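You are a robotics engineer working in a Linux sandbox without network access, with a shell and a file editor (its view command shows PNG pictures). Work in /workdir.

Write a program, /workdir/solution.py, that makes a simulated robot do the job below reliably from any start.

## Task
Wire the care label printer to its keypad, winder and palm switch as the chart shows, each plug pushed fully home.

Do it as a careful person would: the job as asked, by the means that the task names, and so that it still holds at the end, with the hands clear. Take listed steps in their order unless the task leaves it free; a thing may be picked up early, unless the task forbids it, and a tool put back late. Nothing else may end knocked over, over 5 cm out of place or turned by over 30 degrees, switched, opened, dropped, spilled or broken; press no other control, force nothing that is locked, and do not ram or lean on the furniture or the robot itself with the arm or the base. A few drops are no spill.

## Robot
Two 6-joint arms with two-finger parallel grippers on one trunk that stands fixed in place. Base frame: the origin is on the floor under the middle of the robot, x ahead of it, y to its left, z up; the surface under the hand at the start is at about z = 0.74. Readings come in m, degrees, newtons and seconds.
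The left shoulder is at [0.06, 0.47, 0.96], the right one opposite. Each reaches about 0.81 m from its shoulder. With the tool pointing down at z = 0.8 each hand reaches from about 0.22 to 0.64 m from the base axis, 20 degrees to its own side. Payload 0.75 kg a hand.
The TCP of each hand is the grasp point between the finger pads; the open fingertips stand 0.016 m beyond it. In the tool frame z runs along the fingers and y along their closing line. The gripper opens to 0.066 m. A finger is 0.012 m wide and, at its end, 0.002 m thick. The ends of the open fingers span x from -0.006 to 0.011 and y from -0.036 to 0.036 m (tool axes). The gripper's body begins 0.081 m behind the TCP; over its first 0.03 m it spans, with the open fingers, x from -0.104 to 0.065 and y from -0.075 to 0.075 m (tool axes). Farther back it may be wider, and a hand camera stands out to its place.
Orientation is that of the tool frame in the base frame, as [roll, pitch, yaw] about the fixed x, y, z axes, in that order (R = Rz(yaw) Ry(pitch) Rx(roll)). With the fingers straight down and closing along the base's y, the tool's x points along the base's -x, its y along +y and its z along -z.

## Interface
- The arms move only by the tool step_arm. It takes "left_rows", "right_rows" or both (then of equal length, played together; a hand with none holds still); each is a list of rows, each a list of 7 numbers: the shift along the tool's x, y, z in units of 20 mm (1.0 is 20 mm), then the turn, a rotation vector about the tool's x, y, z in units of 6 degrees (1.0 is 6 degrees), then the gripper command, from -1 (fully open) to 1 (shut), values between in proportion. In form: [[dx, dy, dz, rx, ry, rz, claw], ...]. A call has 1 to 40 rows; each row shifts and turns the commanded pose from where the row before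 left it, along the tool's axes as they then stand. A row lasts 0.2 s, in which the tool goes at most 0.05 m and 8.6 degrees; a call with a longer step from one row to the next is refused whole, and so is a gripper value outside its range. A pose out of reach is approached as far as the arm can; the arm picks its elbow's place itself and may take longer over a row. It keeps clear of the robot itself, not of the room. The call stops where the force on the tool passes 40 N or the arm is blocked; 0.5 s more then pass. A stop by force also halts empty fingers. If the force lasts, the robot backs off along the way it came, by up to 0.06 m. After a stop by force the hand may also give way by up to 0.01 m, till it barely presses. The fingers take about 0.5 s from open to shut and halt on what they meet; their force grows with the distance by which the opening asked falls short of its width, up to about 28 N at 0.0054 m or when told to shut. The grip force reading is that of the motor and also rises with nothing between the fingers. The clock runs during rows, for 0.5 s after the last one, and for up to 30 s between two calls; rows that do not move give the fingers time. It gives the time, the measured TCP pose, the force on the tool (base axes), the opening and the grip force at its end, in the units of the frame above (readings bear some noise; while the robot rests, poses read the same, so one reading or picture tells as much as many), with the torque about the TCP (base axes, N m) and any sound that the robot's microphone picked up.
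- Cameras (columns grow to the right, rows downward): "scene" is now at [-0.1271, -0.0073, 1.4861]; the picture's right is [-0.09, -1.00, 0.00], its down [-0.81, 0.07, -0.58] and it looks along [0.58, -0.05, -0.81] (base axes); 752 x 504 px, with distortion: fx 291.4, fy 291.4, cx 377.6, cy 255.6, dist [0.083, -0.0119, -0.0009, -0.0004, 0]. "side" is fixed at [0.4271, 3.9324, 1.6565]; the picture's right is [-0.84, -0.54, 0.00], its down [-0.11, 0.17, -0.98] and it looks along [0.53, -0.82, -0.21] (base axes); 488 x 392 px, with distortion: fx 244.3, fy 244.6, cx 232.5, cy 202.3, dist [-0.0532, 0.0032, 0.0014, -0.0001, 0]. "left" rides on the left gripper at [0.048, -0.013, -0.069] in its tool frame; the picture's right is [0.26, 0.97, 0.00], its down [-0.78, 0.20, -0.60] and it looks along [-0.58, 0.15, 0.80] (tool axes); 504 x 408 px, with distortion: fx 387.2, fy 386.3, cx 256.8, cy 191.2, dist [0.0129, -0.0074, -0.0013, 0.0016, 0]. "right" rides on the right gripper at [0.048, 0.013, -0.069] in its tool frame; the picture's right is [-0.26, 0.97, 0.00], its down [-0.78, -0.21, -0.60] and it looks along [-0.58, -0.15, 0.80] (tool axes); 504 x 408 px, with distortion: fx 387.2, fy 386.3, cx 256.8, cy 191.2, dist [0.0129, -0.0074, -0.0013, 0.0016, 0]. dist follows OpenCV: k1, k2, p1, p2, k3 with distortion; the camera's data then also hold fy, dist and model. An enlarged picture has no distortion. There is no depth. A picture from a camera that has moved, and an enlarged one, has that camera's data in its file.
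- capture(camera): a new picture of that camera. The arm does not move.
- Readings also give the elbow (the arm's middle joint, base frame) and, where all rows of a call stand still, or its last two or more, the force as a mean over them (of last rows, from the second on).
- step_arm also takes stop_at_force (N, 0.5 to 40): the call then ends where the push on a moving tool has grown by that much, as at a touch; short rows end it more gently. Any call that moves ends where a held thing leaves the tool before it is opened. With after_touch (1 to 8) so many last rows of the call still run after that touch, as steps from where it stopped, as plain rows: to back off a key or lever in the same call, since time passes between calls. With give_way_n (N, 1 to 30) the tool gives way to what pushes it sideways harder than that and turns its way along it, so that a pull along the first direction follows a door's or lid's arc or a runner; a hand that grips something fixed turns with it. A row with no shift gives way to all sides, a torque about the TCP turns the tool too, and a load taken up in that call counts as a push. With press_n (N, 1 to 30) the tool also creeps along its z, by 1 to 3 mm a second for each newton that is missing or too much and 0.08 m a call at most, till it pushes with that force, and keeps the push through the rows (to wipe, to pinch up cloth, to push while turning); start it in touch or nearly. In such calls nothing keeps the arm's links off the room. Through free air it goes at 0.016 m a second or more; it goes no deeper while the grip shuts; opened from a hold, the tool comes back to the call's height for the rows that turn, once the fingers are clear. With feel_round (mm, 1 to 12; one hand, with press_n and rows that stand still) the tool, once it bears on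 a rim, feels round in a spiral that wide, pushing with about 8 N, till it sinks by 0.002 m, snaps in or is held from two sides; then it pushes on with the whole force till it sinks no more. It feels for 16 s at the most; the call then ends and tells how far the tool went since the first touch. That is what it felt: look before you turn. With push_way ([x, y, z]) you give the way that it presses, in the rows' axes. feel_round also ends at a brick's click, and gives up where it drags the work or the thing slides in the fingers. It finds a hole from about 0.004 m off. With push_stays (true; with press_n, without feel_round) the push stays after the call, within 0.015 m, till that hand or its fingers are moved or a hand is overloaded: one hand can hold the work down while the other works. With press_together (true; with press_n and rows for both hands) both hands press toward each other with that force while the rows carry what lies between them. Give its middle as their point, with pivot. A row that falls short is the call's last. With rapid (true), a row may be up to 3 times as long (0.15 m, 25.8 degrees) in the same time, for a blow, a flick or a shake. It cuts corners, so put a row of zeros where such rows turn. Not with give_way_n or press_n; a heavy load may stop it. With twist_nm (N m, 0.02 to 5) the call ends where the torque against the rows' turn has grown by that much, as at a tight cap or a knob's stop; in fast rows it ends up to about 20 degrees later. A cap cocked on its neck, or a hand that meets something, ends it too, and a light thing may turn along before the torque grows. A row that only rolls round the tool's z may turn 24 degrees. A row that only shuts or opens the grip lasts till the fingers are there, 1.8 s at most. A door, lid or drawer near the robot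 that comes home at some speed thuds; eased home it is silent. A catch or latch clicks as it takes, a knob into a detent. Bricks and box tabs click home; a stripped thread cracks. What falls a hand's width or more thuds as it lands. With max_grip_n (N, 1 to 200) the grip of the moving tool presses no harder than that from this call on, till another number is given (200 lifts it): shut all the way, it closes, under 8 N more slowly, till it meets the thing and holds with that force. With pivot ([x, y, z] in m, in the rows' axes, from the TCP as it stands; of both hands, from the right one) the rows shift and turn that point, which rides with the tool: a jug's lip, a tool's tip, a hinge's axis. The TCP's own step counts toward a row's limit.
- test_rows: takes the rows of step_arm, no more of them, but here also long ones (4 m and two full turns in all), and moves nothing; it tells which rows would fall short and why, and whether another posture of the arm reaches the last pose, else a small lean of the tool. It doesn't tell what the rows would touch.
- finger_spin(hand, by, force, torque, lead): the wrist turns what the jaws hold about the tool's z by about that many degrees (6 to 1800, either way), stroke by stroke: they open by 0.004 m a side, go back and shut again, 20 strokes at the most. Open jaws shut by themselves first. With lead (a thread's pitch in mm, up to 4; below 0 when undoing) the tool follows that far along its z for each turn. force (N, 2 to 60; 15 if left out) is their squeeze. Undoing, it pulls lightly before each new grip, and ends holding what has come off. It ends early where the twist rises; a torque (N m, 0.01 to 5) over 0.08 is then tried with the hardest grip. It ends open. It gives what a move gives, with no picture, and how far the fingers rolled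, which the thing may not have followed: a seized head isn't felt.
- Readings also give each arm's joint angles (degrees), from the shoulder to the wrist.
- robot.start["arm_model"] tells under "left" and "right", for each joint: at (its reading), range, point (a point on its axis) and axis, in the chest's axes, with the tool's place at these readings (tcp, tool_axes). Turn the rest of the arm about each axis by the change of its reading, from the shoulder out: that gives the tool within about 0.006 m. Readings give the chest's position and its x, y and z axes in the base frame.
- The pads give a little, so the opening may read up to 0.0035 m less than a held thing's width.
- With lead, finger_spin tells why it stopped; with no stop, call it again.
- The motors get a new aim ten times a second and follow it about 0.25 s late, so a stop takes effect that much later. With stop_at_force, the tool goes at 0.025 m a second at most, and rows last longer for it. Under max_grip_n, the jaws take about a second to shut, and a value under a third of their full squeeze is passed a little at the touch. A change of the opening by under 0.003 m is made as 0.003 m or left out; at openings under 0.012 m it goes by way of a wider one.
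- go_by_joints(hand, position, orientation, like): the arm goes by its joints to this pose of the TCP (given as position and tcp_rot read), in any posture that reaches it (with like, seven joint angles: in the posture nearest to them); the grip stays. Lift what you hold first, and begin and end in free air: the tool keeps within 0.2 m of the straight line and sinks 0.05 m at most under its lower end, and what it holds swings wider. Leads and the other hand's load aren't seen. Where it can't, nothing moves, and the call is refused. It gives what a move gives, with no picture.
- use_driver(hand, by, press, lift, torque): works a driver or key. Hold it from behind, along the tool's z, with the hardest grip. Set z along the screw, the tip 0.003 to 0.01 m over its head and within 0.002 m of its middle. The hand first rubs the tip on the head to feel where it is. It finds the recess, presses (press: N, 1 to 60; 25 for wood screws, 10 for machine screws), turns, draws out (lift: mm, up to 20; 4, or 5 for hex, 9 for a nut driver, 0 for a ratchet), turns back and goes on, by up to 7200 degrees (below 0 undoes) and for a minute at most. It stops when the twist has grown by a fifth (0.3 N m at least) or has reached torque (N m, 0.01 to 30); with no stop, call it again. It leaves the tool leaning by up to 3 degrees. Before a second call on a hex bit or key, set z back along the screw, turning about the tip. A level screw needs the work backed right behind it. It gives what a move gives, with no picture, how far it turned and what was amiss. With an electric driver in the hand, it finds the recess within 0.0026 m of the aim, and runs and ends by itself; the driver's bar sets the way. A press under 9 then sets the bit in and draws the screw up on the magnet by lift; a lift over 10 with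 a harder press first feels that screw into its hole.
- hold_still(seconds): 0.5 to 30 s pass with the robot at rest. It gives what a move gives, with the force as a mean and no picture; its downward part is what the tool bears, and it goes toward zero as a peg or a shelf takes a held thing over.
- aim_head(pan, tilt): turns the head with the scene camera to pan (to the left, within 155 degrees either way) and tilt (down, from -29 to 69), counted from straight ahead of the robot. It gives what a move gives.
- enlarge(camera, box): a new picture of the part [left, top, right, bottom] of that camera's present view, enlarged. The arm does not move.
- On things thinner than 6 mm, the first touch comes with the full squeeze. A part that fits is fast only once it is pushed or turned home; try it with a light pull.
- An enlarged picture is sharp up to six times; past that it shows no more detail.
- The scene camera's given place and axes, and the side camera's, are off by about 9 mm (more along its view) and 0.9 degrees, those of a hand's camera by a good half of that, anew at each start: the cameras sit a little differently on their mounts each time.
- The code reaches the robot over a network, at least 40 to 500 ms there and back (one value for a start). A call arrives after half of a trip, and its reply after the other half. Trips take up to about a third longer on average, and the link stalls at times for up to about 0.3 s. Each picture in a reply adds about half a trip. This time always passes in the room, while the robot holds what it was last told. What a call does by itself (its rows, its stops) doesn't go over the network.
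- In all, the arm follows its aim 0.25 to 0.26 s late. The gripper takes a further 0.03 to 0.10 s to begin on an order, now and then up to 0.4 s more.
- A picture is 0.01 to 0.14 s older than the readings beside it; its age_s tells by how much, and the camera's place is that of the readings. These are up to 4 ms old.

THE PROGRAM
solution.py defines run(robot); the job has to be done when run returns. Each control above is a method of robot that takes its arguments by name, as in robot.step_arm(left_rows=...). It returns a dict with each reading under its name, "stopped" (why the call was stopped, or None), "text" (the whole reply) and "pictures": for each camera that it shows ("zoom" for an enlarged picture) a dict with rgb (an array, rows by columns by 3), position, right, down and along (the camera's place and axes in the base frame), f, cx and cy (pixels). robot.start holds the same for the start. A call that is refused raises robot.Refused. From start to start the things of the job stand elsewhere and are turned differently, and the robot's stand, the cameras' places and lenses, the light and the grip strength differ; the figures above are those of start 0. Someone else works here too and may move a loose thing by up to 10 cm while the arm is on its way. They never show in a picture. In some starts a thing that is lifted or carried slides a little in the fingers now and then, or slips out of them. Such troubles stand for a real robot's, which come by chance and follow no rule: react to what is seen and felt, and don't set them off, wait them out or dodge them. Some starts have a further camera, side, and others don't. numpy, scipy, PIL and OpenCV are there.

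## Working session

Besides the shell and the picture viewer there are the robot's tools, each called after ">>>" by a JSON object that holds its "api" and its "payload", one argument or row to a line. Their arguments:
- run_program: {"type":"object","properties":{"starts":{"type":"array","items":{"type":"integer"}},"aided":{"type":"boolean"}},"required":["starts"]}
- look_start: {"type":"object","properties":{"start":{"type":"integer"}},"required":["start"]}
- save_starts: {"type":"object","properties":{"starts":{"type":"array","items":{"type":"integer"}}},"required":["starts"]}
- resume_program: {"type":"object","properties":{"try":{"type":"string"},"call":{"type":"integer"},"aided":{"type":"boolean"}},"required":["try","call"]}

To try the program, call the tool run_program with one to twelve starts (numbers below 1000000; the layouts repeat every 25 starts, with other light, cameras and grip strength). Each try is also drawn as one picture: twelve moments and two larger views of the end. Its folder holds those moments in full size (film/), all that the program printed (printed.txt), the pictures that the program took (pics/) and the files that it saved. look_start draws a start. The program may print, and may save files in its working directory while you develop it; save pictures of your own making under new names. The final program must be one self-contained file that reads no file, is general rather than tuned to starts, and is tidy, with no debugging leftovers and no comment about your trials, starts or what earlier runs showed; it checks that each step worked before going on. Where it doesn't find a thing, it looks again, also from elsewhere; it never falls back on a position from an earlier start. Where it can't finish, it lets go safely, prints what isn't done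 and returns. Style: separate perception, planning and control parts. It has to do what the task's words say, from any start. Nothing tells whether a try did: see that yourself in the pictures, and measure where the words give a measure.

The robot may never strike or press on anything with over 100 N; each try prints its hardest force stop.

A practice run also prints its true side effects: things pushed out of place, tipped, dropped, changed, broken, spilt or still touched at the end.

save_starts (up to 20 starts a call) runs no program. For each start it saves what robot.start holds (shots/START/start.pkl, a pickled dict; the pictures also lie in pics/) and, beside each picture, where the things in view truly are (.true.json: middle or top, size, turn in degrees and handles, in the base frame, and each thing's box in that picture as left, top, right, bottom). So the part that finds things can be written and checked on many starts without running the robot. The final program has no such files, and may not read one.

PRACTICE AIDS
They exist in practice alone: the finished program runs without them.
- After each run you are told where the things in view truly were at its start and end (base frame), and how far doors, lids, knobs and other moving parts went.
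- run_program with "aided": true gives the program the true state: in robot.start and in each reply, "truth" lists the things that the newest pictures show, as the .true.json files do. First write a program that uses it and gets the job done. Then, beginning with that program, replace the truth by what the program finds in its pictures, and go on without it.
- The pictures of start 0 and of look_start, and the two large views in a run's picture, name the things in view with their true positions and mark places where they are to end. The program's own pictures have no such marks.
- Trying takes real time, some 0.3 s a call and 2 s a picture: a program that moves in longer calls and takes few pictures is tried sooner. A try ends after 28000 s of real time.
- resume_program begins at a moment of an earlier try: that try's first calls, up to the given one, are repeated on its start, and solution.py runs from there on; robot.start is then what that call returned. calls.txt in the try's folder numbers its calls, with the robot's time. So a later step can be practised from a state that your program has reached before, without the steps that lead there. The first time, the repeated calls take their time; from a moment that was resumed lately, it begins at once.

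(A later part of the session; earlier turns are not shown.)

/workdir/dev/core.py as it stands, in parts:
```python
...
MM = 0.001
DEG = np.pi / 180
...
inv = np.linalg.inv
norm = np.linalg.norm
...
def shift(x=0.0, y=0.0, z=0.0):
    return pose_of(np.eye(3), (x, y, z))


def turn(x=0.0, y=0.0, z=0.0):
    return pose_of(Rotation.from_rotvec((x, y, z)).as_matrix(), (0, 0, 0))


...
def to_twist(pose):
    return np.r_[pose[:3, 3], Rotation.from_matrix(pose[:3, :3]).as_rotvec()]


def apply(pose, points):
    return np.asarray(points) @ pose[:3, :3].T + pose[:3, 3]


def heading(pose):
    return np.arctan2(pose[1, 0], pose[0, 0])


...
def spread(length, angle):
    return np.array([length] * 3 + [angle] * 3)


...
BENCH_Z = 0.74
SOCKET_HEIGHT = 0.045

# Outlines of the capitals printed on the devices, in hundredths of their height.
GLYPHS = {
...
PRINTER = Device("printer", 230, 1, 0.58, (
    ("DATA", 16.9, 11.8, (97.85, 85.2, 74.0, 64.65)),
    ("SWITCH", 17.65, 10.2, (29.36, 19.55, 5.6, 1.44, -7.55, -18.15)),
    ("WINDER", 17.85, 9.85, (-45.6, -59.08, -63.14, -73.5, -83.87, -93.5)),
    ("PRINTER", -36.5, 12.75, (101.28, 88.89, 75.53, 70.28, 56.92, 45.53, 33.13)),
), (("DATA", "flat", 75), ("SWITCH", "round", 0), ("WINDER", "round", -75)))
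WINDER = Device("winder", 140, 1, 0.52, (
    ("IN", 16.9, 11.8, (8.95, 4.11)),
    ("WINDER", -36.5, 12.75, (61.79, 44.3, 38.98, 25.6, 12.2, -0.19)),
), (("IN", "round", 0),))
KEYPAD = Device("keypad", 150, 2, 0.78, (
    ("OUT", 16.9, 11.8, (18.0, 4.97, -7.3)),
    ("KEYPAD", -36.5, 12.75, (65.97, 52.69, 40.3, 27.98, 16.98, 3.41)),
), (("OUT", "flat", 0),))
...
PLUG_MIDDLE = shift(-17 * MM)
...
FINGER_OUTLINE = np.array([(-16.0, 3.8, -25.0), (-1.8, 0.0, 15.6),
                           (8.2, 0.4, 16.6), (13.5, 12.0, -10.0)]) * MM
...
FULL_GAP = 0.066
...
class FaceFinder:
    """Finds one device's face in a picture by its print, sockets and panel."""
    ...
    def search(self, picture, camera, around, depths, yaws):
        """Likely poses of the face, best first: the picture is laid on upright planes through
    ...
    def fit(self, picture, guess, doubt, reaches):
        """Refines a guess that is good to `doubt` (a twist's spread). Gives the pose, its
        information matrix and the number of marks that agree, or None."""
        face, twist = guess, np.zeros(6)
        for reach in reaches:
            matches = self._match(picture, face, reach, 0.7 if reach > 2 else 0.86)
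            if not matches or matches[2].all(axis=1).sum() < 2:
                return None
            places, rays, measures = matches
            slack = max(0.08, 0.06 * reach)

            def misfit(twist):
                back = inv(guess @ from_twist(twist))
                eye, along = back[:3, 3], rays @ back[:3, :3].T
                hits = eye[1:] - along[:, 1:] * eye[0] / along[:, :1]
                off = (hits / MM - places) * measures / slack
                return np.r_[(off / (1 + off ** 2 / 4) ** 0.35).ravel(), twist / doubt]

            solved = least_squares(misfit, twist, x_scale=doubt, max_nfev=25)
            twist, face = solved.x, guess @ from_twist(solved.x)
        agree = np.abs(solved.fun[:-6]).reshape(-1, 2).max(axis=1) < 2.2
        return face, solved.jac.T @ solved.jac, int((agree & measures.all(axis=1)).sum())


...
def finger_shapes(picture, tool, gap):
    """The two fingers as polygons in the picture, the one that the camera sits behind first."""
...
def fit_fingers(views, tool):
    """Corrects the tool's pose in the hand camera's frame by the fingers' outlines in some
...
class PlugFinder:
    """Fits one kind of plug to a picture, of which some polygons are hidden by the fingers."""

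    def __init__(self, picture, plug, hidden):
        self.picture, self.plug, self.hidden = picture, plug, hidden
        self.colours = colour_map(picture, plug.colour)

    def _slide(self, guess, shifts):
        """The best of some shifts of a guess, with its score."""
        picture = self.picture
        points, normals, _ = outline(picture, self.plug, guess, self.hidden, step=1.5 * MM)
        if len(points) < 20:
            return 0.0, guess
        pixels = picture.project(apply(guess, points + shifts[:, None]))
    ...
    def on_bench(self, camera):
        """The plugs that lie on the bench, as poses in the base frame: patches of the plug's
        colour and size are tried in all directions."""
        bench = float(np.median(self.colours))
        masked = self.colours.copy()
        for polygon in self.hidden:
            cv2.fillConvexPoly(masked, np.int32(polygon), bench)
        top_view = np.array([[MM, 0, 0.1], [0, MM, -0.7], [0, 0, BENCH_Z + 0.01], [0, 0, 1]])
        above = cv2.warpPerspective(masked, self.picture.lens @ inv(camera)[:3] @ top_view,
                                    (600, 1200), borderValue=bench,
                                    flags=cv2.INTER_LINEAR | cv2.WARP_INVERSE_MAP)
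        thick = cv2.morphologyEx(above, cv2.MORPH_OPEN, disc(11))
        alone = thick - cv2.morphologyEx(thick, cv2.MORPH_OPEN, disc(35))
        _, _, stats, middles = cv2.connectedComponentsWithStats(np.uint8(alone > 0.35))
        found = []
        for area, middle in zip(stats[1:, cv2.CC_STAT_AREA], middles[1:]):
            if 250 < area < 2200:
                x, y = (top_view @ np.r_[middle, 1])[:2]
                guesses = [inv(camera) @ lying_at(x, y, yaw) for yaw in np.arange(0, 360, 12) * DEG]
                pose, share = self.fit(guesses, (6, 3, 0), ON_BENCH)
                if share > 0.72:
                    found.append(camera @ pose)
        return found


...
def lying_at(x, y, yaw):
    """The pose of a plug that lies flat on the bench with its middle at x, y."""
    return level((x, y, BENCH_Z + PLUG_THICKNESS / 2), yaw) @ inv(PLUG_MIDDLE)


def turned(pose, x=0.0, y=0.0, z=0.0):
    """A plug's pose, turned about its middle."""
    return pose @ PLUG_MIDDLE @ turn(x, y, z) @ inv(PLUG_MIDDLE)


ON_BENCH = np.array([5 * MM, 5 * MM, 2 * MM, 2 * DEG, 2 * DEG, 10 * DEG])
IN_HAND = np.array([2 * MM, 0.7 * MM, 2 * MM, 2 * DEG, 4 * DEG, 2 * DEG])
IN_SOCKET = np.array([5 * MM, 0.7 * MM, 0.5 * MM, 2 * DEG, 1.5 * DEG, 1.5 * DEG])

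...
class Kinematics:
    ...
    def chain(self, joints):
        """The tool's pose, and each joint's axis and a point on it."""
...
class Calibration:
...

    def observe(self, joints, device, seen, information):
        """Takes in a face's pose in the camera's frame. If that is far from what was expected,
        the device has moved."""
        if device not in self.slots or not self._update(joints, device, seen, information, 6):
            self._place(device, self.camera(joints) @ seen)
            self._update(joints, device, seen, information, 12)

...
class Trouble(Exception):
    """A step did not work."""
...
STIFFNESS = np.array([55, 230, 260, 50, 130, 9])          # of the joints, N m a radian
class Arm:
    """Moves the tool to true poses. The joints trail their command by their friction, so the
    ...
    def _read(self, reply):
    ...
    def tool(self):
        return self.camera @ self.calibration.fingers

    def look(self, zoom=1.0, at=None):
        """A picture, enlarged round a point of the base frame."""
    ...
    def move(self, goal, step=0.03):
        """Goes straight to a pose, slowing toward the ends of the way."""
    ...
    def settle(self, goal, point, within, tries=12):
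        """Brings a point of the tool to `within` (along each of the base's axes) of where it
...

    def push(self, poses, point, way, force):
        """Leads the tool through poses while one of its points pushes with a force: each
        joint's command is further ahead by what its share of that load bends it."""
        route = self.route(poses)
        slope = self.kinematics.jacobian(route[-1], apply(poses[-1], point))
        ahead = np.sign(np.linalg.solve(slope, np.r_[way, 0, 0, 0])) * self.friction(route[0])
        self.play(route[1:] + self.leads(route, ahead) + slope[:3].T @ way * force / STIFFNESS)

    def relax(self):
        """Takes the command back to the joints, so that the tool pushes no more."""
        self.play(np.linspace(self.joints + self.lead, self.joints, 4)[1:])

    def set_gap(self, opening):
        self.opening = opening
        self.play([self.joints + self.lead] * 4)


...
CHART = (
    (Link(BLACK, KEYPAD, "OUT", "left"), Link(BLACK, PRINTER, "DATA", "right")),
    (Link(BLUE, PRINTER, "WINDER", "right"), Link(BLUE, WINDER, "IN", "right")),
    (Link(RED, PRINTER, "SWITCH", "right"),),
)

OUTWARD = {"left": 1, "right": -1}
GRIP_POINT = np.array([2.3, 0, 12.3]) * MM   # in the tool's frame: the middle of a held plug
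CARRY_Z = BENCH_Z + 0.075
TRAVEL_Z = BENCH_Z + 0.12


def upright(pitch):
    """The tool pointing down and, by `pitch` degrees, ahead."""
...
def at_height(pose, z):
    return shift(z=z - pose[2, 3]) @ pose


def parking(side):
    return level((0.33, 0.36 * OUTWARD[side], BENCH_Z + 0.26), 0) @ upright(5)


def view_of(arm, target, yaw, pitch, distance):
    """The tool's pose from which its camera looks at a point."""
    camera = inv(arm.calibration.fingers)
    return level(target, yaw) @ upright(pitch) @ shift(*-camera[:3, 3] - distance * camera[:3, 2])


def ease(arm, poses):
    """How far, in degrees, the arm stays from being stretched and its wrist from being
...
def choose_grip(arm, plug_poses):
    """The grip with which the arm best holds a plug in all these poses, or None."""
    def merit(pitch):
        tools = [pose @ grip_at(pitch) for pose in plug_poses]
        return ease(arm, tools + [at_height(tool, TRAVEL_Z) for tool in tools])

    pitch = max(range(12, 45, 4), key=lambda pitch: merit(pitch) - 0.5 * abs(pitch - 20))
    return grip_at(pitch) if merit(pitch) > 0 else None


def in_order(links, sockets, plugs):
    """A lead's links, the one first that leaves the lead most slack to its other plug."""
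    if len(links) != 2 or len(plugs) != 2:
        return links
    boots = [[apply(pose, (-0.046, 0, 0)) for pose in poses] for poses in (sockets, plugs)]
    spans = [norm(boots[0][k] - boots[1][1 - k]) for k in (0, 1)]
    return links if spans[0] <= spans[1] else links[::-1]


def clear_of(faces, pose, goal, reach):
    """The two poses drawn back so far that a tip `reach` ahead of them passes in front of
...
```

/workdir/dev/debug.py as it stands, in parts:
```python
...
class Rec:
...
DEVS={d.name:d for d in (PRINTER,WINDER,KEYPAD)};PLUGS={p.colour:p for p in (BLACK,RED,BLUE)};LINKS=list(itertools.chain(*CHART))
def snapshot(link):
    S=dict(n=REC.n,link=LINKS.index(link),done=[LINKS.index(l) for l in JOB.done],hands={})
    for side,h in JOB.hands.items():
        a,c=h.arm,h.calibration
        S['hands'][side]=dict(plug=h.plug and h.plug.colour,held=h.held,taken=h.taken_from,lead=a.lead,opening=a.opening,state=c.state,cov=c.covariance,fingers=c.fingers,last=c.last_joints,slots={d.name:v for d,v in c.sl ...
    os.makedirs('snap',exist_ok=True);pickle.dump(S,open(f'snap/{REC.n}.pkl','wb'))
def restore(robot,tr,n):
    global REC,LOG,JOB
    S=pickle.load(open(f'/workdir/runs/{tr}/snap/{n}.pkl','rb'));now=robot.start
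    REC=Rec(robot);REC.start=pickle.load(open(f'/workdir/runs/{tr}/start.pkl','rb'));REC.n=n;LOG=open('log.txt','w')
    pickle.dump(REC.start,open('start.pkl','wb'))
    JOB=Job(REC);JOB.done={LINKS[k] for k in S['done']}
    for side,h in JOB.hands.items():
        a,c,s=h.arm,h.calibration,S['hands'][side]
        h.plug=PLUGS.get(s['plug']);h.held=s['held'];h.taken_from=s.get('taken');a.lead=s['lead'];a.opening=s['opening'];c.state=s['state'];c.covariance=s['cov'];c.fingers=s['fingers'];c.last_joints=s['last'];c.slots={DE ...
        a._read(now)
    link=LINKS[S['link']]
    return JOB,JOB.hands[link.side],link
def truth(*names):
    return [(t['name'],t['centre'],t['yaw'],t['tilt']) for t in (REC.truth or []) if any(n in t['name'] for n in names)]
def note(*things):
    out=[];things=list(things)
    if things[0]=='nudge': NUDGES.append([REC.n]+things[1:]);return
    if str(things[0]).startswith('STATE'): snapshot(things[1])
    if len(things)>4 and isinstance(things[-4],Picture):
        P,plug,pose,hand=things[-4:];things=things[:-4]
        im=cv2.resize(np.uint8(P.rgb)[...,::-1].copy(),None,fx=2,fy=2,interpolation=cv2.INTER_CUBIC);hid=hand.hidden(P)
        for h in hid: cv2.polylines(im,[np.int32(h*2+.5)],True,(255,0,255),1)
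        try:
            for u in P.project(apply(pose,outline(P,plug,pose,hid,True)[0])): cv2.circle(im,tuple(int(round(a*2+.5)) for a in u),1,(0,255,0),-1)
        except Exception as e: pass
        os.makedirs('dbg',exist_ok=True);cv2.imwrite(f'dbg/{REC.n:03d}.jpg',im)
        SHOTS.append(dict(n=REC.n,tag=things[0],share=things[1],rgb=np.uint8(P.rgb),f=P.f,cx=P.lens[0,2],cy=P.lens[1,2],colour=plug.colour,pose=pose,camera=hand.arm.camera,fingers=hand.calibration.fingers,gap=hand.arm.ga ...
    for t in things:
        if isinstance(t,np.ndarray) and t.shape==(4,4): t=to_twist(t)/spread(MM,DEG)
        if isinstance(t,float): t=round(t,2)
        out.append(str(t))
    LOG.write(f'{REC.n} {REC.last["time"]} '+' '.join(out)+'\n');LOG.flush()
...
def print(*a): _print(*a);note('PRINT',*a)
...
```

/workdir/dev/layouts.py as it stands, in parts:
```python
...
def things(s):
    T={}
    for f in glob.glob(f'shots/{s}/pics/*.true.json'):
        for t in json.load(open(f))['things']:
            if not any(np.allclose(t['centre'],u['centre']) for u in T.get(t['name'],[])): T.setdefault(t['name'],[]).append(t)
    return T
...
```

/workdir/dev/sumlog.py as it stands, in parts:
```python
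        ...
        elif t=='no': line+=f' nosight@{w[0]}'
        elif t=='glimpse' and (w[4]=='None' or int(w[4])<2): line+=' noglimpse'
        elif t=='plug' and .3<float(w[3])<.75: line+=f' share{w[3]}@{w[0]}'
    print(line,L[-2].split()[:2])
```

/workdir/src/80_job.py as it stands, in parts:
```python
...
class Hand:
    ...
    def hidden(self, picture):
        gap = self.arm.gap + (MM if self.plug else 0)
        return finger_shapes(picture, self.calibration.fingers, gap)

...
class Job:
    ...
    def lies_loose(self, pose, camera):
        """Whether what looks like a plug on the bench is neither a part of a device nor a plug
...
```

```bash
cd /workdir; python3 - <<'EOF'
import re
def sub(path, old, new):
    s=open(path).read(); assert s.count(old)==1,(path,old,s.count(old)); open(path,'w').write(s.replace(old,new))
sub('src/30_faces.py','''information matrix and the number of marks that agree, or None."""''','''information matrix and the places (y, z) of the marks that agree, or None."""''')
sub('src/30_faces.py','''int((agree & measures.all(axis=1)).sum())''','''places[agree & measures.all(axis=1)]''')
sub('src/45_plugfit.py','''IN_SOCKET = np.array([5 * MM, 0.7 * MM, 0.5 * MM, 2 * DEG, 1.5 * DEG, 1.5 * DEG])''','''IN_SOCKET = np.array([5 * MM, 0.6 * MM, 0.4 * MM, 2 * DEG, 1 * DEG, 1.5 * DEG])''')
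sub('src/50_calibration.py','''    def observe(self, joints, device, seen, information):''','''    def loosen(self, device):
        """Allows for a device to have slid a little."""
        slot = self.slots[device]
        self.covariance[slot, slot] += np.diag([4 * MM, 4 * MM, 3 * DEG]) ** 2

    def observe(self, joints, device, seen, information):''')
sub('src/60_arm.py','''    def push(self, poses, point, way, force):
        """Leads the tool through poses while one of its points pushes with a force: each
        joint's command is further ahead by what its share of that load bends it."""''','''    def push(self, poses, point, way, force):
        """Leads the tool through poses along `way` while one of its points pushes with a force:
        each joint's command is further ahead by what its share of that load bends it."""''')
sub('src/60_arm.py','''slope[:3].T @ way * force / STIFFNESS''','''slope[:3].T @ force / STIFFNESS''')
sub('src/70_planning.py','''range(12, 45, 4), key''','''range(16, 45, 4), key''')
sub('src/70_planning.py','''def in_order(''','''def grip_is_sound(held):
    """Whether a plug with this pose in the tool's frame lies well between the pads and stands
    out far enough for the fingers to stay off the device."""
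    return (norm((held @ PLUG_MIDDLE)[:3, 3] - GRIP_POINT) < 6 * MM
            and apply(inv(held), FINGER_OUTLINE)[:, 0].max() < -6 * MM)


def rocking_stroke(plug, depth, stride, rocking):
    """The poses, in its socket's frame, of a plug that goes on by a stride and is rocked up,
    down and sideways so that it does not bind."""
    pivot = shift(ROCKING_POINT[plug.kind])
    shares = np.linspace(0, 1, 9)
    return [shift(depth + stride * share) @ pivot
            @ turn(y=2 * rocking * np.sin(phase), z=rocking * np.sin(2 * phase)) @ inv(pivot)
            for share, phase in zip(shares, 2 * np.pi * shares)]


def in_order(''')
sub('src/70_planning.py','''TRAVEL_Z = BENCH_Z + 0.12
''','''TRAVEL_Z = BENCH_Z + 0.12
ROCKING_POINT = {"round": -17 * MM, "flat": 4 * MM}   # along the plug's x
BEARING_DOWN = {"round": 0.0, "flat": 0.4}   # share of the push; it keeps a light device in place
''')
EOF
cat > src/65_eye.py <<'EOF'
# ======================================================================================
# Perception through one hand's camera
# ======================================================================================

class Eye:
    """What an arm's camera makes out from where it is. Poses are in the base frame."""

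    FINDERS = {device: FaceFinder(device) for device in (PRINTER, WINDER, KEYPAD)}

    def __init__(self, arm, faces):
        self.arm, self.calibration = arm, arm.calibration
        self.faces = faces      # where either camera saw each device last

    def _take_in(self, device, guess, picture, doubt, reaches, least):
        """Fits a face and learns from it. Gives the marks seen, or None if they are too few."""
        fit = self.FINDERS[device].fit(picture, inv(self.arm.camera) @ guess, doubt, reaches)
        note("face", device.name, least, fit and len(fit[2]), fit and inv(guess) @ self.arm.camera @ fit[0])
        if not fit or len(fit[2]) < least:
            return None
        self.calibration.observe(self.arm.joints, device, *fit[:2])
        self.faces[device] = self.calibration.face(device)
        return fit[2]

    def sight(self, device):
        """Looks for a device's face where it was last seen, and then all over the picture.
        Gives the marks seen on it, or None."""
        picture, camera = self.arm.look(), self.arm.camera

        def guesses():
            if device in self.calibration.slots:
                yield self.calibration.face(device), 3
            ahead = camera[:3, 3] + camera[:3, 2] * (DEVICE_ROW_X - camera[0, 3]) / camera[0, 2]
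            around = np.array([*ahead[:2], BENCH_Z + SOCKET_HEIGHT])
            depths, yaws = np.arange(-0.14, 0.141, 0.02), np.arange(-45, 46, 9) * DEG
            for face in self.FINDERS[device].search(picture, camera, around, depths, yaws)[:4]:
                yield camera @ face, 5

        for guess, least in guesses():
            marks = self._take_in(device, guess, picture, spread(0.01, 5 * DEG), (6, 3, 1.2, 0.8),
                                  least)
            if marks is not None:
                return marks
        note("no sight", device.name)
        return None

    def glimpse(self, device):
        """Takes in the little of a face that shows round a held plug, if it is there."""
        return self._take_in(device, self.calibration.face(device), self.arm.look(),
                             spread(4 * MM, 0.7 * DEG), (3, 1.2, 0.8), 2) is not None

    def _finder(self, plug, picture):
        gap = self.arm.gap + (MM if self.arm.opening == 0 else 0)   # the pads give a little
        return PlugFinder(picture, plug, finger_shapes(picture, self.calibration.fingers, gap))

    def _close_up(self, plug, pose):
        return self._finder(plug, self.arm.look(1.4, apply(pose, (-0.012, 0, 0))))

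    def _fit(self, finder, guesses, search, doubt, with_pin=True):
        camera = self.arm.camera
        pose, share = finder.fit([inv(camera) @ guess for guess in guesses], search, doubt, with_pin)
        note("plug", share, inv(guesses[0]) @ camera @ pose, finder, pose, self)
        return camera @ pose if share > PlugFinder.ENOUGH else None

    def plugs_on_bench(self, plug):
        finder = self._finder(plug, self.arm.look())
        found = finder.on_bench(self.arm.camera)
        for pose in found: note("found", 1.0, pose, finder, inv(self.arm.camera) @ pose, self)
        return found

    def plug_near(self, plug, pose):
        """A plug that should lie at about this pose, or None."""
        guesses = [turned(pose, z=yaw * DEG) for yaw in (0, -12, 12)]
        return self._fit(self._close_up(plug, pose), guesses, (10, 10, 0), ON_BENCH)

    def plug_in_hand(self, plug, pose):
        """A held plug that had this pose and may have slid or swung since, or None."""
        finder = self._close_up(plug, pose)
        seen = self._fit(finder, [pose], (3, 0, 3), IN_HAND)
        if seen is None:
            guesses = [turned(pose, y=pitch * DEG) for pitch in sorted(range(-40, 41, 4), key=abs)]
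            seen = self._fit(finder, guesses, (7, 0, 7), IN_HAND)
        return seen

    def plug_in_socket(self, plug, socket):
        """A plug that is in a socket, straight or, if it is barely in, drooping; or None."""
        finder, pin = self._close_up(plug, socket @ shift(-plug.pin_length / 3)), plug.pin_length
        seen = self._fit(finder, [socket @ shift(-pin / 2)], (int(pin / 2 / MM) + 2, 1, 0),
                         IN_SOCKET, False)
        if seen is None:
            guesses = [socket @ turn(y=-droop * DEG, z=yaw * DEG) @ shift(5 * MM - pin)
                       for droop in (4, 8, 12, 16) for yaw in (0, -5, 5)]
            seen = self._fit(finder, guesses, (5, 1, 1), 2 * IN_SOCKET, False)
        return seen


EOF
cat > src/80_hand.py <<'EOF'
# ======================================================================================
# Control: what a hand does with devices and plugs
# ======================================================================================

OPEN_GAP = 0.034
MOST_PUSH = 19      # newtons


class Hand:
    """An arm that is led by its camera."""

    def __init__(self, robot, side, faces):
        self.arm = Arm(robot, side)
        self.eye = Eye(self.arm, faces)
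        self.calibration = self.arm.calibration
        self.plug = None        # the plug in the fingers
        self.held = None        # its pose in the camera's frame
        self.way_back = None    # the tool's pose at which it would lie on the bench again
        self.engaged = False    # whether a socket holds it as well
        self.knows_fingers = False

    def travel(self, goal):
        """Goes to a pose over whatever lies on the bench."""
        arm = self.arm
        if norm(goal[:2, 3] - arm.tool[:2, 3]) > 0.04:
            if arm.tool[2, 3] < TRAVEL_Z - 0.015:
                arm.move(at_height(arm.tool, TRAVEL_Z))
            if goal[2, 3] < TRAVEL_Z - 0.015:
                arm.move(at_height(goal, TRAVEL_Z))
        arm.move(goal)

    def go_to_view(self, target, yaw, pitch, distance):
        """Points the camera at a place, if the arm can."""
        goal = view_of(self.arm, target, yaw, pitch, distance)
        can = ease(self.arm, [goal]) > 0
        if can:
            self.travel(goal)
        return can

    # ---- finding things

    def find_fingers(self):
        """Learns how the camera sits, from the fingers seen against the bench."""
        arm = self.arm
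        for x, y in ((0.36, 0.25), (0.33, 0.35), (0.4, 0.15), (0.3, 0.2)):
            self.travel(view_of(arm, (x, y * OUTWARD[arm.side], BENCH_Z), 0, -10, 0.3))
            views = []
            for opening in (0.04, FULL_GAP):
                arm.set_gap(opening)
                views.append((arm.look(), arm.gap))
            fingers, share = fit_fingers(views, self.calibration.fingers)
            note("fingers", share, inv(self.calibration.fingers) @ fingers)
            if share > 0.6:
                self.calibration.fingers, self.knows_fingers = fingers, True
                return
        raise Trouble(f"the {arm.side} camera does not make out its fingers")

    def find_device(self, device):
        """Looks along the bench for a device, and then at its face from near by."""
        if not self.knows_fingers:
            self.find_fingers()
        for pitch, y in itertools.product((20, 8), SEARCH_Y[device]):
            if (self.go_to_view((DEVICE_ROW_X, y, BENCH_Z + SOCKET_HEIGHT), 0, pitch, 0.28)
                    and self.eye.sight(device) is not None):
                break
        else:
            raise Trouble(f"the {device.name} is not to be seen")
        for yaw, pitch in ((-10, 10), (12, 25)):
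            face = self.calibration.face(device)
            if self.go_to_view(face[:3, 3], heading(face) + yaw * DEG, pitch, 0.2):
                self.eye.sight(device)

    def socket(self, link):
        return self.calibration.face(link.device) @ link.device.socket(link.label)

    def inspect(self, link):
        """Looks at a socket. Gives the pose of the plug in it, or None if it is empty."""
        hole = link.device.socket(link.label)[1:3, 3] / MM
        if link.device not in self.calibration.slots:
            self.find_device(link.device)
        for yaw, pitch in ((0, 12), (0, 24), (15, 18), (-15, 18), (0, 36)):
            socket = self.socket(link)
            if not self.go_to_view(apply(socket, (-0.01, 0, 0)), heading(socket) + yaw * DEG,
                                   pitch, 0.15):
                continue
            marks = self.eye.sight(link.device)
            if marks is None:
                self.find_device(link.device)
                continue
            pose = self.eye.plug_in_socket(link.plug, self.socket(link))
            if pose is not None or norm(marks - hole, axis=1).min() < 1:
                note("inspect", link, None if pose is None else inv(self.socket(link)) @ pose)
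                return pose
        raise Trouble("the socket is not to be made out")

    # ---- holding a plug

    @property
    def carried(self):
        return self.arm.camera @ self.held

    def holding_at(self, pose):
        """The tool's pose at which the held plug has this one."""
        return pose @ inv(self.held) @ self.calibration.fingers

    def in_tool(self, point):
        """A point of the held plug, in the tool's frame."""
        return apply(inv(self.calibration.fingers) @ self.held, point)

    def tip_offset(self, link):
        """Where the held plug's tip is in the socket's frame."""
        return apply(inv(self.socket(link)) @ self.carried, (self.plug.pin_length, 0, 0))

    def check_hold(self):
        """Measures anew how the plug lies in the fingers."""
        if not 0.012 < self.arm.gap < 0.0205:
            raise Trouble("the plug is not rightly between the fingers")
        seen = self.eye.plug_in_hand(self.plug, self.carried)
        if seen is None or not grip_is_sound(inv(self.arm.tool) @ seen):
            raise Trouble("the plug has shifted in the fingers")
        self.held = inv(self.arm.camera) @ seen

    def take(self, plug, pose, grip):
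        """Comes down on a plug, looking again at each stage, and shuts the fingers on it."""
        arm, in_socket = self.arm, pose[2, 3] > BENCH_Z + SOCKET_HEIGHT / 2
        self.travel(shift(z=0.055) @ pose @ grip)
        arm.set_gap(OPEN_GAP)
        for height in (0.02, 0.002):
            pose = self.eye.plug_near(plug, pose)
            if pose is None:
                raise Trouble("the plug is no longer where it was")
            pose = pose if in_socket else laid_flat(pose)
            arm.move(shift(z=height) @ pose @ grip, 0.015)
        arm.settle(pose @ grip, GRIP_POINT, np.array([1.5, 1.5, 1.0]) * MM)
        seen = self.eye.plug_near(plug, pose)
        if seen is None or norm((inv(pose) @ seen)[:2, 3]) > 4 * MM:
            raise Trouble("the plug is not between the open fingers")
        self.plug, self.held, self.engaged = plug, inv(arm.camera) @ seen, in_socket
        self.way_back = laid_flat(pose @ shift(-0.06)) @ grip if in_socket else arm.tool
        arm.set_gap(0)
        self.check_hold()

    def carry(self, goal):
        """Lifts the held plug and takes it to over the tool's goal, clear of the devices."""
        arm = self.arm
        lifted = at_height(self.carried, CARRY_Z)
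        over = at_height(goal @ inv(self.holding_at(np.eye(4))), CARRY_Z)
        arm.move(self.holding_at(lifted), 0.02)
        for pose in clear_of(self.eye.faces, lifted, over, self.plug.pin_length):
            if norm(to_twist(inv(self.carried) @ pose)[:3]) > 8 * MM:
                arm.move(self.holding_at(pose), 0.02)

    def let_go(self):
        arm = self.arm
        self.plug = None
        arm.relax()
        arm.set_gap(OPEN_GAP)
        arm.move(at_height(shift(-0.005) @ arm.tool, max(TRAVEL_Z, arm.tool[2, 3])), 0.02)
        arm.set_gap(FULL_GAP)

    def give_up(self, link):
        """Frees the hand. A plug that no socket holds is first laid back on the bench."""
        arm = self.arm
        try:
            if self.plug and arm.gap > 0.004 and not self.engaged:
                arm.relax()
                back = -self.tip_offset(link)[0] - 0.015
                if back < 0 and self.carried[2, 3] > BENCH_Z + 0.02:
                    arm.move(self.holding_at(self.carried @ shift(max(back, -0.06))), 0.01)
                if norm(arm.tool[:2, 3] - self.way_back[:2, 3]) > 0.01:
                    self.carry(self.way_back)
                arm.move(shift(z=2 * MM) @ self.way_back, 0.015)
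        finally:
            self.let_go()

    # ---- plugging in

    def before_socket(self, link, distance):
        """The tool's pose with the pin's tip a distance before its socket."""
        return self.holding_at(self.socket(link) @ shift(-self.plug.pin_length - distance))

    def line_up(self, link, distance):
        """Holds the pin's tip a distance before its socket, and looks at both."""
        self.arm.move(self.before_socket(link, distance), 0.01)
        seen = self.eye.glimpse(link.device)
        self.check_hold()
        return seen

    def bring(self, link):
        self.carry(self.before_socket(link, 0.022))
        self.check_hold()
        if not self.line_up(link, 0.022):
            raise Trouble(f"the {link.device.name} is no longer where it was")

    def stroke(self, socket, force, stride, rocking):
        """Pushes the held plug on along a socket's axis."""
        kind, depth = self.plug.kind, (inv(socket) @ self.carried)[0, 3]
        poses = [self.holding_at(socket @ pose)
                 for pose in rocking_stroke(self.plug, depth, stride, rocking)]
        push = socket[:3, :3] @ (force, 0, -BEARING_DOWN[kind] * force if force > 4 else 0)
        self.arm.push(poses, self.in_tool((min(ROCKING_POINT[kind], 0), 0, 0)), socket[:3, 0], push)

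    def push_home(self, link):
        """Pushes, harder whenever the plug stalls, till it snaps home. Gives False if the pin
        has missed its socket."""
        arm, socket = self.arm, self.socket(link)
        note("STATE push", link)
        force, stride, arm.snapped = 2.0, 2 * MM, False
        while force < MOST_PUSH:
            before = self.tip_offset(link)[0]
            self.stroke(socket, force, stride, 1 * DEG)
            note("push", force, stride * 1000, arm.snapped, inv(socket) @ self.carried @ shift(self.plug.pin_length), arm.force)
            depth, *aside = self.tip_offset(link)
            self.engaged = arm.snapped or force > 4 and depth > 0.25 * MM * force
            if arm.snapped:
                self.stroke(socket, 0.8 * force, 0.5 * MM, 0.5 * DEG)
                note("last", inv(socket) @ self.carried @ shift(self.plug.pin_length))
                return True
            if depth < 0.25 * MM * force:
                return False
            if depth > self.plug.pin_length + 6 * MM or norm(aside) > 6 * MM:
                raise Trouble(f"the plug slips or the {link.device.name} gives way")
            if depth - before < 1 * MM:
                force += 3 if force < 7 else 1.5
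            stride = np.clip(depth - before + 0.5 * MM, 0.5 * MM, 4 * MM if force < 7 else 2 * MM)
        raise Trouble("the plug does not go home")

    def insert(self, link):
        """Starts the pin in its socket, aiming anew after each miss, and pushes it home."""
        arm, tip = self.arm, self.plug.pin_length
        spots = iter(np.array([(1.2, 0), (-1.2, 0), (0, 1.5), (0, -1.5), (2.4, 0), (-2.4, 0)]) * MM)
        spot, allowance = np.zeros(2), np.zeros(2)
        for _ in range(7):
            self.line_up(link, 11 * MM)
            note("STATE enter", link)
            aim = self.socket(link) @ shift(0, *spot + allowance)
            goal = self.holding_at(aim @ shift(-tip - 2.5 * MM))
            arm.move(goal, 0.004)
            count = arm.settle(goal, self.in_tool((tip, 0, 0)), np.array([1.2, 0.9, 0.9]) * MM)
            note("settle", count, inv(self.socket(link)) @ self.carried @ shift(tip))
            self.stroke(aim, 1.0, 2 * MM - self.tip_offset(link)[0], 0)
            note("poke", inv(self.socket(link)) @ self.carried @ shift(tip), arm.force)
            drift = self.tip_offset(link)[1:] - spot
            if self.push_home(link):
                return
            arm.relax()
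            if norm(drift) > 1.3 * MM:
                allowance = np.clip(allowance - 0.6 * drift, -2 * MM, 2 * MM)
            else:
                spot = next(spots, spot)
        raise Trouble("the pin does not find its socket")


EOF
git rm -q --cached src/80_job.py 2>/dev/null; mv src/80_job.py dev/old_80_job.py
cat > src/90_job.py <<'EOF'
# ======================================================================================
# The job
# ======================================================================================

TRIES = 7


def note(*things):
    pass


class Job:
    def __init__(self, robot):
        self.faces = {}
        self.hands = {side: Hand(robot, side, self.faces) for side in OUTWARD}
        self.snapped = set()    # the links whose plug was heard to snap home
        self.done = set()       # the links whose plug was seen to be home

    def use(self, side):
        """A hand, once the other one is out of its way."""
        for other, hand in self.hands.items():
            if other != side and norm(hand.arm.tool[:3, 3] - parking(other)[:3, 3]) > 0.03:
                hand.travel(parking(other))
        return self.hands[side]

    def survey(self, plug, count, near):
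        """Up to `count` loose plugs of a kind, from left to right. The search starts at the
        y `near` and widens from there."""
        found = []
        for x, pitch in ((0.38, -10), (0.3, -18)):
            for y in sorted((0.26, 0.12, -0.05, -0.2, -0.35), key=lambda y: abs(y - near)):
                hand = self.use("left" if y > 0 else "right")
                hand.go_to_view((x, y, BENCH_Z), 0, pitch, 0.3)
                for pose in hand.eye.plugs_on_bench(plug):
                    if lies_loose(pose, hand.arm.camera, self.faces, self.done) and all(
                            norm(pose[:2, 3] - other[:2, 3]) > 0.02 for other in found):
                        found.append(laid_flat(pose))
                if len(found) >= count:
                    return sorted(found, key=lambda pose: -pose[1, 3])
        return sorted(found, key=lambda pose: -pose[1, 3])

    def fetch(self, link, lead):
        """Finds a link's plug on the bench and takes it."""
        socket = self.hands[link.side].socket(link)
        plugs = self.survey(link.plug, sum(other not in self.done for other in lead), socket[1, 3])
        if not plugs:
            raise Trouble("no loose plug is to be seen")
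        pose = plugs[0 if link is lead[0] else -1]
        hand = self.use(link.side)
        grip = choose_grip(hand.arm, [pose, socket])
        if grip is None:
            raise Trouble("the plug lies out of reach")
        hand.take(link.plug, pose, grip)

    def is_home(self, link, pose):
        gap = -(inv(self.hands[link.side].socket(link)) @ pose)[0, 3]
        return gap < (1.5 * MM if link in self.snapped else 0.5 * MM)

    def connect(self, link, lead):
        """Looks at a link's socket and does what is left to do there, till the plug is home."""
        self.done.discard(link)
        for _ in range(TRIES):
            hand = self.hands[link.side]
            try:
                pose = self.use(link.side).inspect(link)
                if pose is not None and self.is_home(link, pose):
                    self.done.add(link)
                    return
                self.snapped.discard(link)
                if pose is None:
                    self.fetch(link, lead)
                    hand.bring(link)
                    hand.insert(link)
                else:
                    hand.take(link.plug, pose, choose_grip(hand.arm, [hand.socket(link)]))
                    if not hand.push_home(link):
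                        hand.insert(link)
                self.snapped.add(link)
                hand.let_go()
            except Trouble as trouble:
                print(f"{link}: {trouble}")
                hand.give_up(link)
            hand.calibration.loosen(link.device)

    def run(self):
        for side, device in (("left", KEYPAD), ("right", WINDER), ("right", PRINTER)):
            self.use(side).find_device(device)
        for lead in CHART:
            sockets = [self.hands[link.side].socket(link) for link in lead]
            plugs = self.survey(lead[0].plug, 2, sockets[0][1, 3]) if len(lead) == 2 else []
            for link in in_order(lead, sockets, plugs):
                self.connect(link, lead)
        for side, hand in self.hands.items():
            hand.travel(parking(side))
        for link in itertools.chain(*CHART):
            print("done:" if link in self.done else "NOT done:", link)


def run(robot):
    Job(robot).run()
EOF
python3 - <<'EOF'
def sub(path, old, new):
    s=open(path).read(); assert s.count(old)==1,(path,old,s.count(old)); open(path,'w').write(s.replace(old,new))
import os
os.chdir('/workdir')
sub('src/45_plugfit.py','''by the fingers."""

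''','''by the fingers."""

    ENOUGH = 0.75   # the share of the outline that has to agree

''')
sub('src/45_plugfit.py','if share > 0.72:','if share > self.ENOUGH:')
sub('src/45_plugfit.py','''def turned(pose''','''def laid_flat(pose):
    return lying_at(*(pose @ PLUG_MIDDLE)[:2, 3], heading(pose))


def turned(pose''')
sub('src/20_models.py','''SOCKET_HEIGHT = 0.045
''','''SOCKET_HEIGHT = 0.045
DEVICE_ROW_X = 0.53     # about where the search for the devices begins
''')
sub('src/70_planning.py','''OUTWARD = {''','''# Where along the bench each device is looked for, in this order.
SEARCH_Y = {KEYPAD: (0.1, 0.22, 0.0), PRINTER: (-0.14, -0.02, -0.26), WINDER: (-0.37, -0.49, -0.25)}

OUTWARD = {''')
open('src/70_planning.py','a').write('''def lies_loose(pose, camera, faces, done):
    """Whether what looks like a plug on the bench is neither a part of a device nor the plug
    of a link that is done."""
    middle = (pose @ PLUG_MIDDLE)[:3, 3]
    ray = (middle - camera[:3, 3]) / norm(middle - camera[:3, 3])
    for device, face in faces.items():
        x, y, _ = apply(inv(face), middle)
        if x > -0.005 and abs(y) < device.width / 2 * MM + 0.03:
            return False
    seated = [faces[link.device] @ link.device.socket(link.label) @ PLUG_MIDDLE for link in done]
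    return all(norm(np.cross(plug[:3, 3] - camera[:3, 3], ray)) > 0.014 for plug in seated)


''')
# debug
s=open('dev/debug.py').read()
a=s.index('def snapshot');b=s.index('def truth')
s=s[:a]+'''def snapshot(link):
    S=dict(n=REC.n,link=LINKS.index(link),done=[LINKS.index(l) for l in JOB.done],snapped=[LINKS.index(l) for l in JOB.snapped],faces={d.name:f for d,f in JOB.faces.items()},hands={})
    for side,h in JOB.hands.items():
        a,c=h.arm,h.calibration
        S['hands'][side]=dict(plug=h.plug and h.plug.colour,held=h.held,taken=h.way_back,engaged=h.engaged,lead=a.lead,opening=a.opening,state=c.state,cov=c.covariance,fingers=c.fingers,last=c.last_joints,slots={d.name:v for d,v in c.slots.items()})
    os.makedirs('snap',exist_ok=True);pickle.dump(S,open(f'snap/{REC.n}.pkl','wb'))
def restore(robot,tr,n):
    global REC,LOG,JOB
    S=pickle.load(open(f'/workdir/runs/{tr}/snap/{n}.pkl','rb'));now=robot.start
    REC=Rec(robot);REC.start=pickle.load(open(f'/workdir/runs/{tr}/start.pkl','rb'));REC.n=n;LOG=open('log.txt','w')
    pickle.dump(REC.start,open('start.pkl','wb'))
    JOB=Job(REC);JOB.done={LINKS[k] for k in S['done']};JOB.snapped={LINKS[k] for k in S.get('snapped',[])};JOB.faces.update({DEVS[k]:v for k,v in S.get('faces',{}).items()})
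    for side,h in JOB.hands.items():
        a,c,s=h.arm,h.calibration,S['hands'][side]
        h.knows_fingers=True;h.engaged=s.get('engaged',False);h.plug=PLUGS.get(s['plug']);h.held=s['held'];h.way_back=s.get('taken');a.lead=s['lead'];a.opening=s['opening'];c.state=s['state'];c.covariance=s['cov'];c.fingers=s['fingers'];c.last_joints=s['last'];c.slots={DEVS[k]:v for k,v in s['slots'].items()}
        a._read(now)
    link=LINKS[S['link']]
    return JOB,JOB.hands[link.side],link
'''+s[b:]
s=s.replace('''isinstance(things[-4],Picture):
        P,plug,pose,hand=things[-4:];things=things[:-4]''','''isinstance(things[-3],PlugFinder):
        F,pose,hand=things[-3:];things=things[:-3];P=F.picture;plug=F.plug''').replace('hid=hand.hidden(P)','hid=F.hidden').replace('held=hand.plug is not None','held=hand.arm.opening==0')
open('dev/debug.py','w').write(s)
s=open('dev/sumlog.py').read()
s=s.replace('''        elif t=='glimpse' and (w[4]=='None' or int(w[4])<2): line+=' noglimpse'
''','''        elif t=='face' and w[4]=='2' and (w[5]=='None' or int(w[5])<2): line+=' noglimpse'
        elif t=='face' and w[4]=='3' and w[5]!='None' and int(w[5])>2 and max(abs(float(a)) for a in w[6:8])>5 and int(w[0])>35: line+=f' moved({w[3]},{w[6]},{w[7]},{w[11]})@{w[0]}'
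        elif t=='last': line+=f'>{w[3]}'
''').replace(".3<float(w[3])<.75",".4<float(w[3])<.85")
open('dev/sumlog.py','w').write(s)
EOF
tail -c 300 src/70_planning.py; dev/build.sh dev/debug.py; python3 -c "import solution" && python3 -m pyflakes dev/core.py 2>&1 | head
```

```text
nv(face), middle)
        if x > -0.005 and abs(y) < device.width / 2 * MM + 0.03:
            return False
    seated = [faces[link.device] @ link.device.socket(link.label) @ PLUG_MIDDLE for link in done]
    return all(norm(np.cross(plug[:3, 3] - camera[:3, 3], ray)) > 0.014 for plug in seated)
python3.13: No module named pyflakes
```

>>> {"api": "run_program", "payload": {
  "starts": [0,5,6,7,8,9],
  "aided": true
}}

```text
start 0: the program ran to its end; ended at 576 s after 393 calls; force stops 0; side effects: none; picture: runs/026_start0/film.png
truly, at the start (base frame, m): black lead middle [0.353, 0.043, 0.743]; black plug middle [0.463, 0.11, 0.747], turned -105.0 degrees; black plug middle [0.415, -0.069, 0.747], turned -105.0 degrees; blue lead middle [0.32, -0.35, 0.743]; blue plug middle [0.368, -0.231, 0.747], turned -57.0 degrees; blue plug middle [0.431, -0.377, 0.747], turned -57.0 degrees; red lead middle [0.3, -0.339, 0.743]; red plug middle [0.396, -0.161, 0.747], turned -69.0 degrees; palm switch middle [0.44, -0.484, 0.77], turned -79.0 degrees; label keypad middle [0.589, 0.069, 0.782], turned -105.0 degrees; label winder middle [0.594, -0.389, 0.807], turned -96.0 degrees; care label printer middle [0.59, -0.152, 0.82], turned -91.0 degrees
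truly, at the end (base frame, m): black lead middle [0.425, 0.016, 0.767]; black plug middle [0.513, 0.089, 0.785], turned -105.0 degrees; black plug middle [0.512, -0.076, 0.784], turned -91.0 degrees; blue lead middle [0.43, -0.3, 0.773]; blue plug middle [0.52, -0.226, 0.785], turned -91.0 degrees; blue plug middle [0.526, -0.382, 0.785], turned -96.0 degrees; red lead middle [0.38, -0.309, 0.752]; red plug middle [0.522, -0.151, 0.785], turned -91.0 degrees; palm switch middle [0.44, -0.484, 0.77], turned -79.0 degrees; label winder middle [0.594, -0.389, 0.807], turned -96.0 degrees; care label printer middle [0.59, -0.152, 0.82], turned -91.0 degrees; label keypad middle [0.589, 0.069, 0.782], turned -105.0 degrees
black plug in DATA of the printer: the plug slips or the printer gives way
done: black plug in OUT of the keypad
done: black plug in DATA of the printer
done: blue plug in WINDER of the printer
done: blue plug in IN of the winder
done: red plug in SWITCH of the printer

start 5: the program ran to its end; ended at 426 s after 314 calls; force stops 0; side effects: none; picture: runs/026_start5/film.png
truly, at the start (base frame, m): black lead middle [0.325, 0.076, 0.743]; black plug middle [0.412, 0.171, 0.747], turned -88.0 degrees; black plug middle [0.417, -0.014, 0.747], turned -88.0 degrees; blue lead middle [0.312, -0.284, 0.744]; blue plug middle [0.416, -0.221, 0.747], turned -101.0 degrees; blue plug middle [0.391, -0.379, 0.748], turned -102.0 degrees; red lead middle [0.313, -0.291, 0.744]; red plug middle [0.419, -0.127, 0.747], turned -79.0 degrees; label keypad middle [0.608, 0.094, 0.782], turned -80.0 degrees; care label printer middle [0.587, -0.16, 0.82], turned -99.0 degrees
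truly, at the end (base frame, m): black lead middle [0.434, 0.005, 0.765]; black plug middle [0.531, 0.08, 0.785], turned -80.0 degrees; black plug middle [0.522, -0.073, 0.785], turned -99.0 degrees; blue lead middle [0.422, -0.298, 0.772]; blue plug middle [0.508, -0.223, 0.785], turned -99.0 degrees; blue plug middle [0.513, -0.386, 0.785], turned -92.0 degrees; red lead middle [0.389, -0.286, 0.761]; red plug middle [0.52, -0.149, 0.785], turned -100.0 degrees; palm switch middle [0.437, -0.452, 0.77], turned -83.0 degrees; label winder middle [0.581, -0.388, 0.807], turned -92.0 degrees; care label printer middle [0.587, -0.16, 0.82], turned -99.0 degrees; label keypad middle [0.608, 0.094, 0.782], turned -80.0 degrees
done: black plug in OUT of the keypad
done: black plug in DATA of the printer
done: blue plug in WINDER of the printer
done: blue plug in IN of the winder
done: red plug in SWITCH of the printer

start 6: the program ran to its end; ended at 593 s after 371 calls; force stops 0; side effects: none; picture: runs/026_start6/film.png
truly, at the start (base frame, m): black lead middle [0.334, 0.017, 0.743]; black plug middle [0.376, 0.138, 0.747], turned -65.0 degrees; black plug middle [0.454, -0.03, 0.747], turned -65.0 degrees; blue lead middle [0.329, -0.296, 0.743]; blue plug middle [0.421, -0.216, 0.747], turned -90.0 degrees; blue plug middle [0.421, -0.376, 0.747], turned -90.0 degrees; red lead middle [0.276, -0.287, 0.743]; red plug middle [0.398, -0.135, 0.747], turned -89.0 degrees; palm switch middle [0.384, -0.461, 0.77], turned -89.0 degrees; label keypad middle [0.575, 0.073, 0.782], turned -84.0 degrees; label winder middle [0.589, -0.382, 0.807], turned -90.0 degrees; care label printer middle [0.56, -0.15, 0.82], turned -90.0 degrees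; wiring chart middle [0.767, -0.244, 0.935], turned -93.0 degrees
truly, at the end (base frame, m): black lead middle [0.396, -0.005, 0.765]; black plug middle [0.496, 0.066, 0.785], turned -85.0 degrees; black plug middle [0.481, -0.075, 0.784], turned -90.0 degrees; blue lead middle [0.415, -0.307, 0.775]; blue plug middle [0.492, -0.225, 0.785], turned -90.0 degrees; blue plug middle [0.521, -0.382, 0.785], turned -90.0 degrees; red lead middle [0.329, -0.286, 0.752]; red plug middle [0.492, -0.15, 0.785], turned -91.0 degrees; palm switch middle [0.384, -0.461, 0.77], turned -89.0 degrees; label winder middle [0.589, -0.382, 0.807], turned -90.0 degrees; care label printer middle [0.56, -0.15, 0.82], turned -90.0 degrees; label keypad middle [0.575, 0.073, 0.782], turned -84.0 degrees
black plug in OUT of the keypad: the plug has shifted in the fingers
black plug in DATA of the printer: the right arm stopped in row 3 (right hand): the arm was blocked; the commanded pose is now the measured one
done: black plug in OUT of the keypad
done: black plug in DATA of the printer
done: blue plug in WINDER of the printer
done: blue plug in IN of the winder
done: red plug in SWITCH of the printer

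start 7: the program ran to its end; ended at 538 s after 319 calls; force stops 0; side effects: none; picture: runs/026_start7/film.png
truly, at the start (base frame, m): black lead middle [0.358, 0.142, 0.743]; black plug middle [0.48, 0.183, 0.747], turned -118.0 degrees; black plug middle [0.394, 0.019, 0.747], turned -118.0 degrees; blue lead middle [0.364, -0.245, 0.743]; blue plug middle [0.451, -0.158, 0.747], turned -86.0 degrees; blue plug middle [0.462, -0.318, 0.747], turned -86.0 degrees; red lead middle [0.344, -0.266, 0.743]; red plug middle [0.457, -0.107, 0.747], turned -85.0 degrees; palm switch middle [0.461, -0.433, 0.77], turned -85.0 degrees; label winder middle [0.616, -0.352, 0.807], turned -104.0 degrees; label keypad middle [0.631, 0.132, 0.782], turned -86.0 degrees; care label printer middle [0.609, -0.11, 0.82], turned -94.0 degrees
truly, at the end (base frame, m): black lead middle [0.452, 0.051, 0.766]; black plug middle [0.552, 0.127, 0.785], turned -86.0 degrees; black plug middle [0.535, -0.031, 0.785], turned -94.0 degrees; blue lead middle [0.451, -0.249, 0.773]; blue plug middle [0.536, -0.181, 0.785], turned -94.0 degrees; blue plug middle [0.551, -0.335, 0.785], turned -105.0 degrees; red lead middle [0.396, -0.254, 0.752]; red plug middle [0.541, -0.106, 0.785], turned -94.0 degrees; palm switch middle [0.461, -0.433, 0.77], turned -85.0 degrees; label winder middle [0.617, -0.352, 0.807], turned -104.0 degrees; care label printer middle [0.609, -0.11, 0.82], turned -94.0 degrees; label keypad middle [0.631, 0.132, 0.782], turned -86.0 degrees
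done: black plug in OUT of the keypad
done: black plug in DATA of the printer
done: blue plug in WINDER of the printer
done: blue plug in IN of the winder
done: red plug in SWITCH of the printer

start 8: the program ran to its end; ended at 534 s after 360 calls; force stops 0; side effects: none; picture: runs/026_start8/film.png
truly, at the start (base frame, m): black lead middle [0.301, 0.04, 0.743]; black plug middle [0.375, 0.146, 0.747], turned -81.0 degrees; black plug middle [0.403, -0.037, 0.747], turned -81.0 degrees; blue lead middle [0.242, -0.186, 0.744]; blue plug middle [0.338, -0.111, 0.747], turned -91.0 degrees; blue plug middle [0.331, -0.27, 0.748], turned -94.0 degrees; red lead middle [0.291, -0.329, 0.743]; red plug middle [0.389, -0.16, 0.747], turned -80.0 degrees; label keypad middle [0.555, 0.07, 0.782], turned -91.0 degrees; palm switch middle [0.424, -0.484, 0.77], turned -80.0 degrees; label winder middle [0.557, -0.376, 0.807], turned -93.0 degrees; care label printer middle [0.568, -0.151, 0.82], turned -82.0 degrees
truly, at the end (base frame, m): black lead middle [0.389, -0.011, 0.767]; black plug middle [0.476, 0.072, 0.785], turned -92.0 degrees; black plug middle [0.48, -0.088, 0.784], turned -82.0 degrees; blue lead middle [0.405, -0.301, 0.772]; blue plug middle [0.511, -0.235, 0.785], turned -83.0 degrees; blue plug middle [0.489, -0.372, 0.785], turned -93.0 degrees; red lead middle [0.353, -0.317, 0.752]; red plug middle [0.501, -0.16, 0.785], turned -83.0 degrees; palm switch middle [0.424, -0.484, 0.77], turned -80.0 degrees; label winder middle [0.557, -0.376, 0.807], turned -93.0 degrees; care label printer middle [0.568, -0.151, 0.82], turned -82.0 degrees; label keypad middle [0.555, 0.07, 0.782], turned -91.0 degrees
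black plug in DATA of the printer: the plug does not go home
done: black plug in OUT of the keypad
done: black plug in DATA of the printer
done: blue plug in WINDER of the printer
done: blue plug in IN of the winder
done: red plug in SWITCH of the printer

start 9: the program ran to its end; ended at 660 s after 419 calls; force stops 0; side effects: none; picture: runs/026_start9/film.png
truly, at the start (base frame, m): black lead middle [0.278, 0.058, 0.743]; black plug middle [0.384, 0.13, 0.747], turned -102.0 degrees; black plug middle [0.346, -0.051, 0.747], turned -102.0 degrees; blue lead middle [0.246, -0.249, 0.743]; blue plug middle [0.277, -0.131, 0.747], turned -55.0 degrees; blue plug middle [0.368, -0.263, 0.747], turned -55.0 degrees; red lead middle [0.312, -0.274, 0.744]; red plug middle [0.436, -0.123, 0.747], turned -89.0 degrees; palm switch middle [0.417, -0.448, 0.77], turned -89.0 degrees; label winder middle [0.605, -0.378, 0.807], turned -98.0 degrees; care label printer middle [0.562, -0.146, 0.82], turned -88.0 degrees; label keypad middle [0.606, 0.075, 0.782], turned -104.0 degrees; wiring chart middle [0.789, -0.15, 0.935], turned -90.0 degrees
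truly, at the end (base frame, m): black lead middle [0.413, 0.041, 0.755]; black plug middle [0.529, 0.094, 0.784], turned -104.0 degrees; black plug middle [0.472, -0.058, 0.747], turned -98.0 degrees; blue lead middle [0.432, -0.302, 0.766]; blue plug middle [0.496, -0.222, 0.785], turned -88.0 degrees; blue plug middle [0.548, -0.375, 0.785], turned -97.0 degrees; red lead middle [0.373, -0.286, 0.755]; red plug middle [0.494, -0.147, 0.785], turned -89.0 degrees; palm switch middle [0.417, -0.448, 0.77], turned -89.0 degrees; label winder middle [0.615, -0.383, 0.807], turned -96.0 degrees; care label printer middle [0.562, -0.146, 0.82], turned -88.0 degrees
blue plug in IN of the winder: the plug slips or the winder gives way
blue plug in IN of the winder: the plug slips or the winder gives way
red plug in SWITCH of the printer: the plug slips or the printer gives way
red plug in SWITCH of the printer: the plug is not between the open fingers
done: black plug in OUT of the keypad
done: black plug in DATA of the printer
done: blue plug in WINDER of the printer
done: blue plug in IN of the winder
done: red plug in SWITCH of the printer
```

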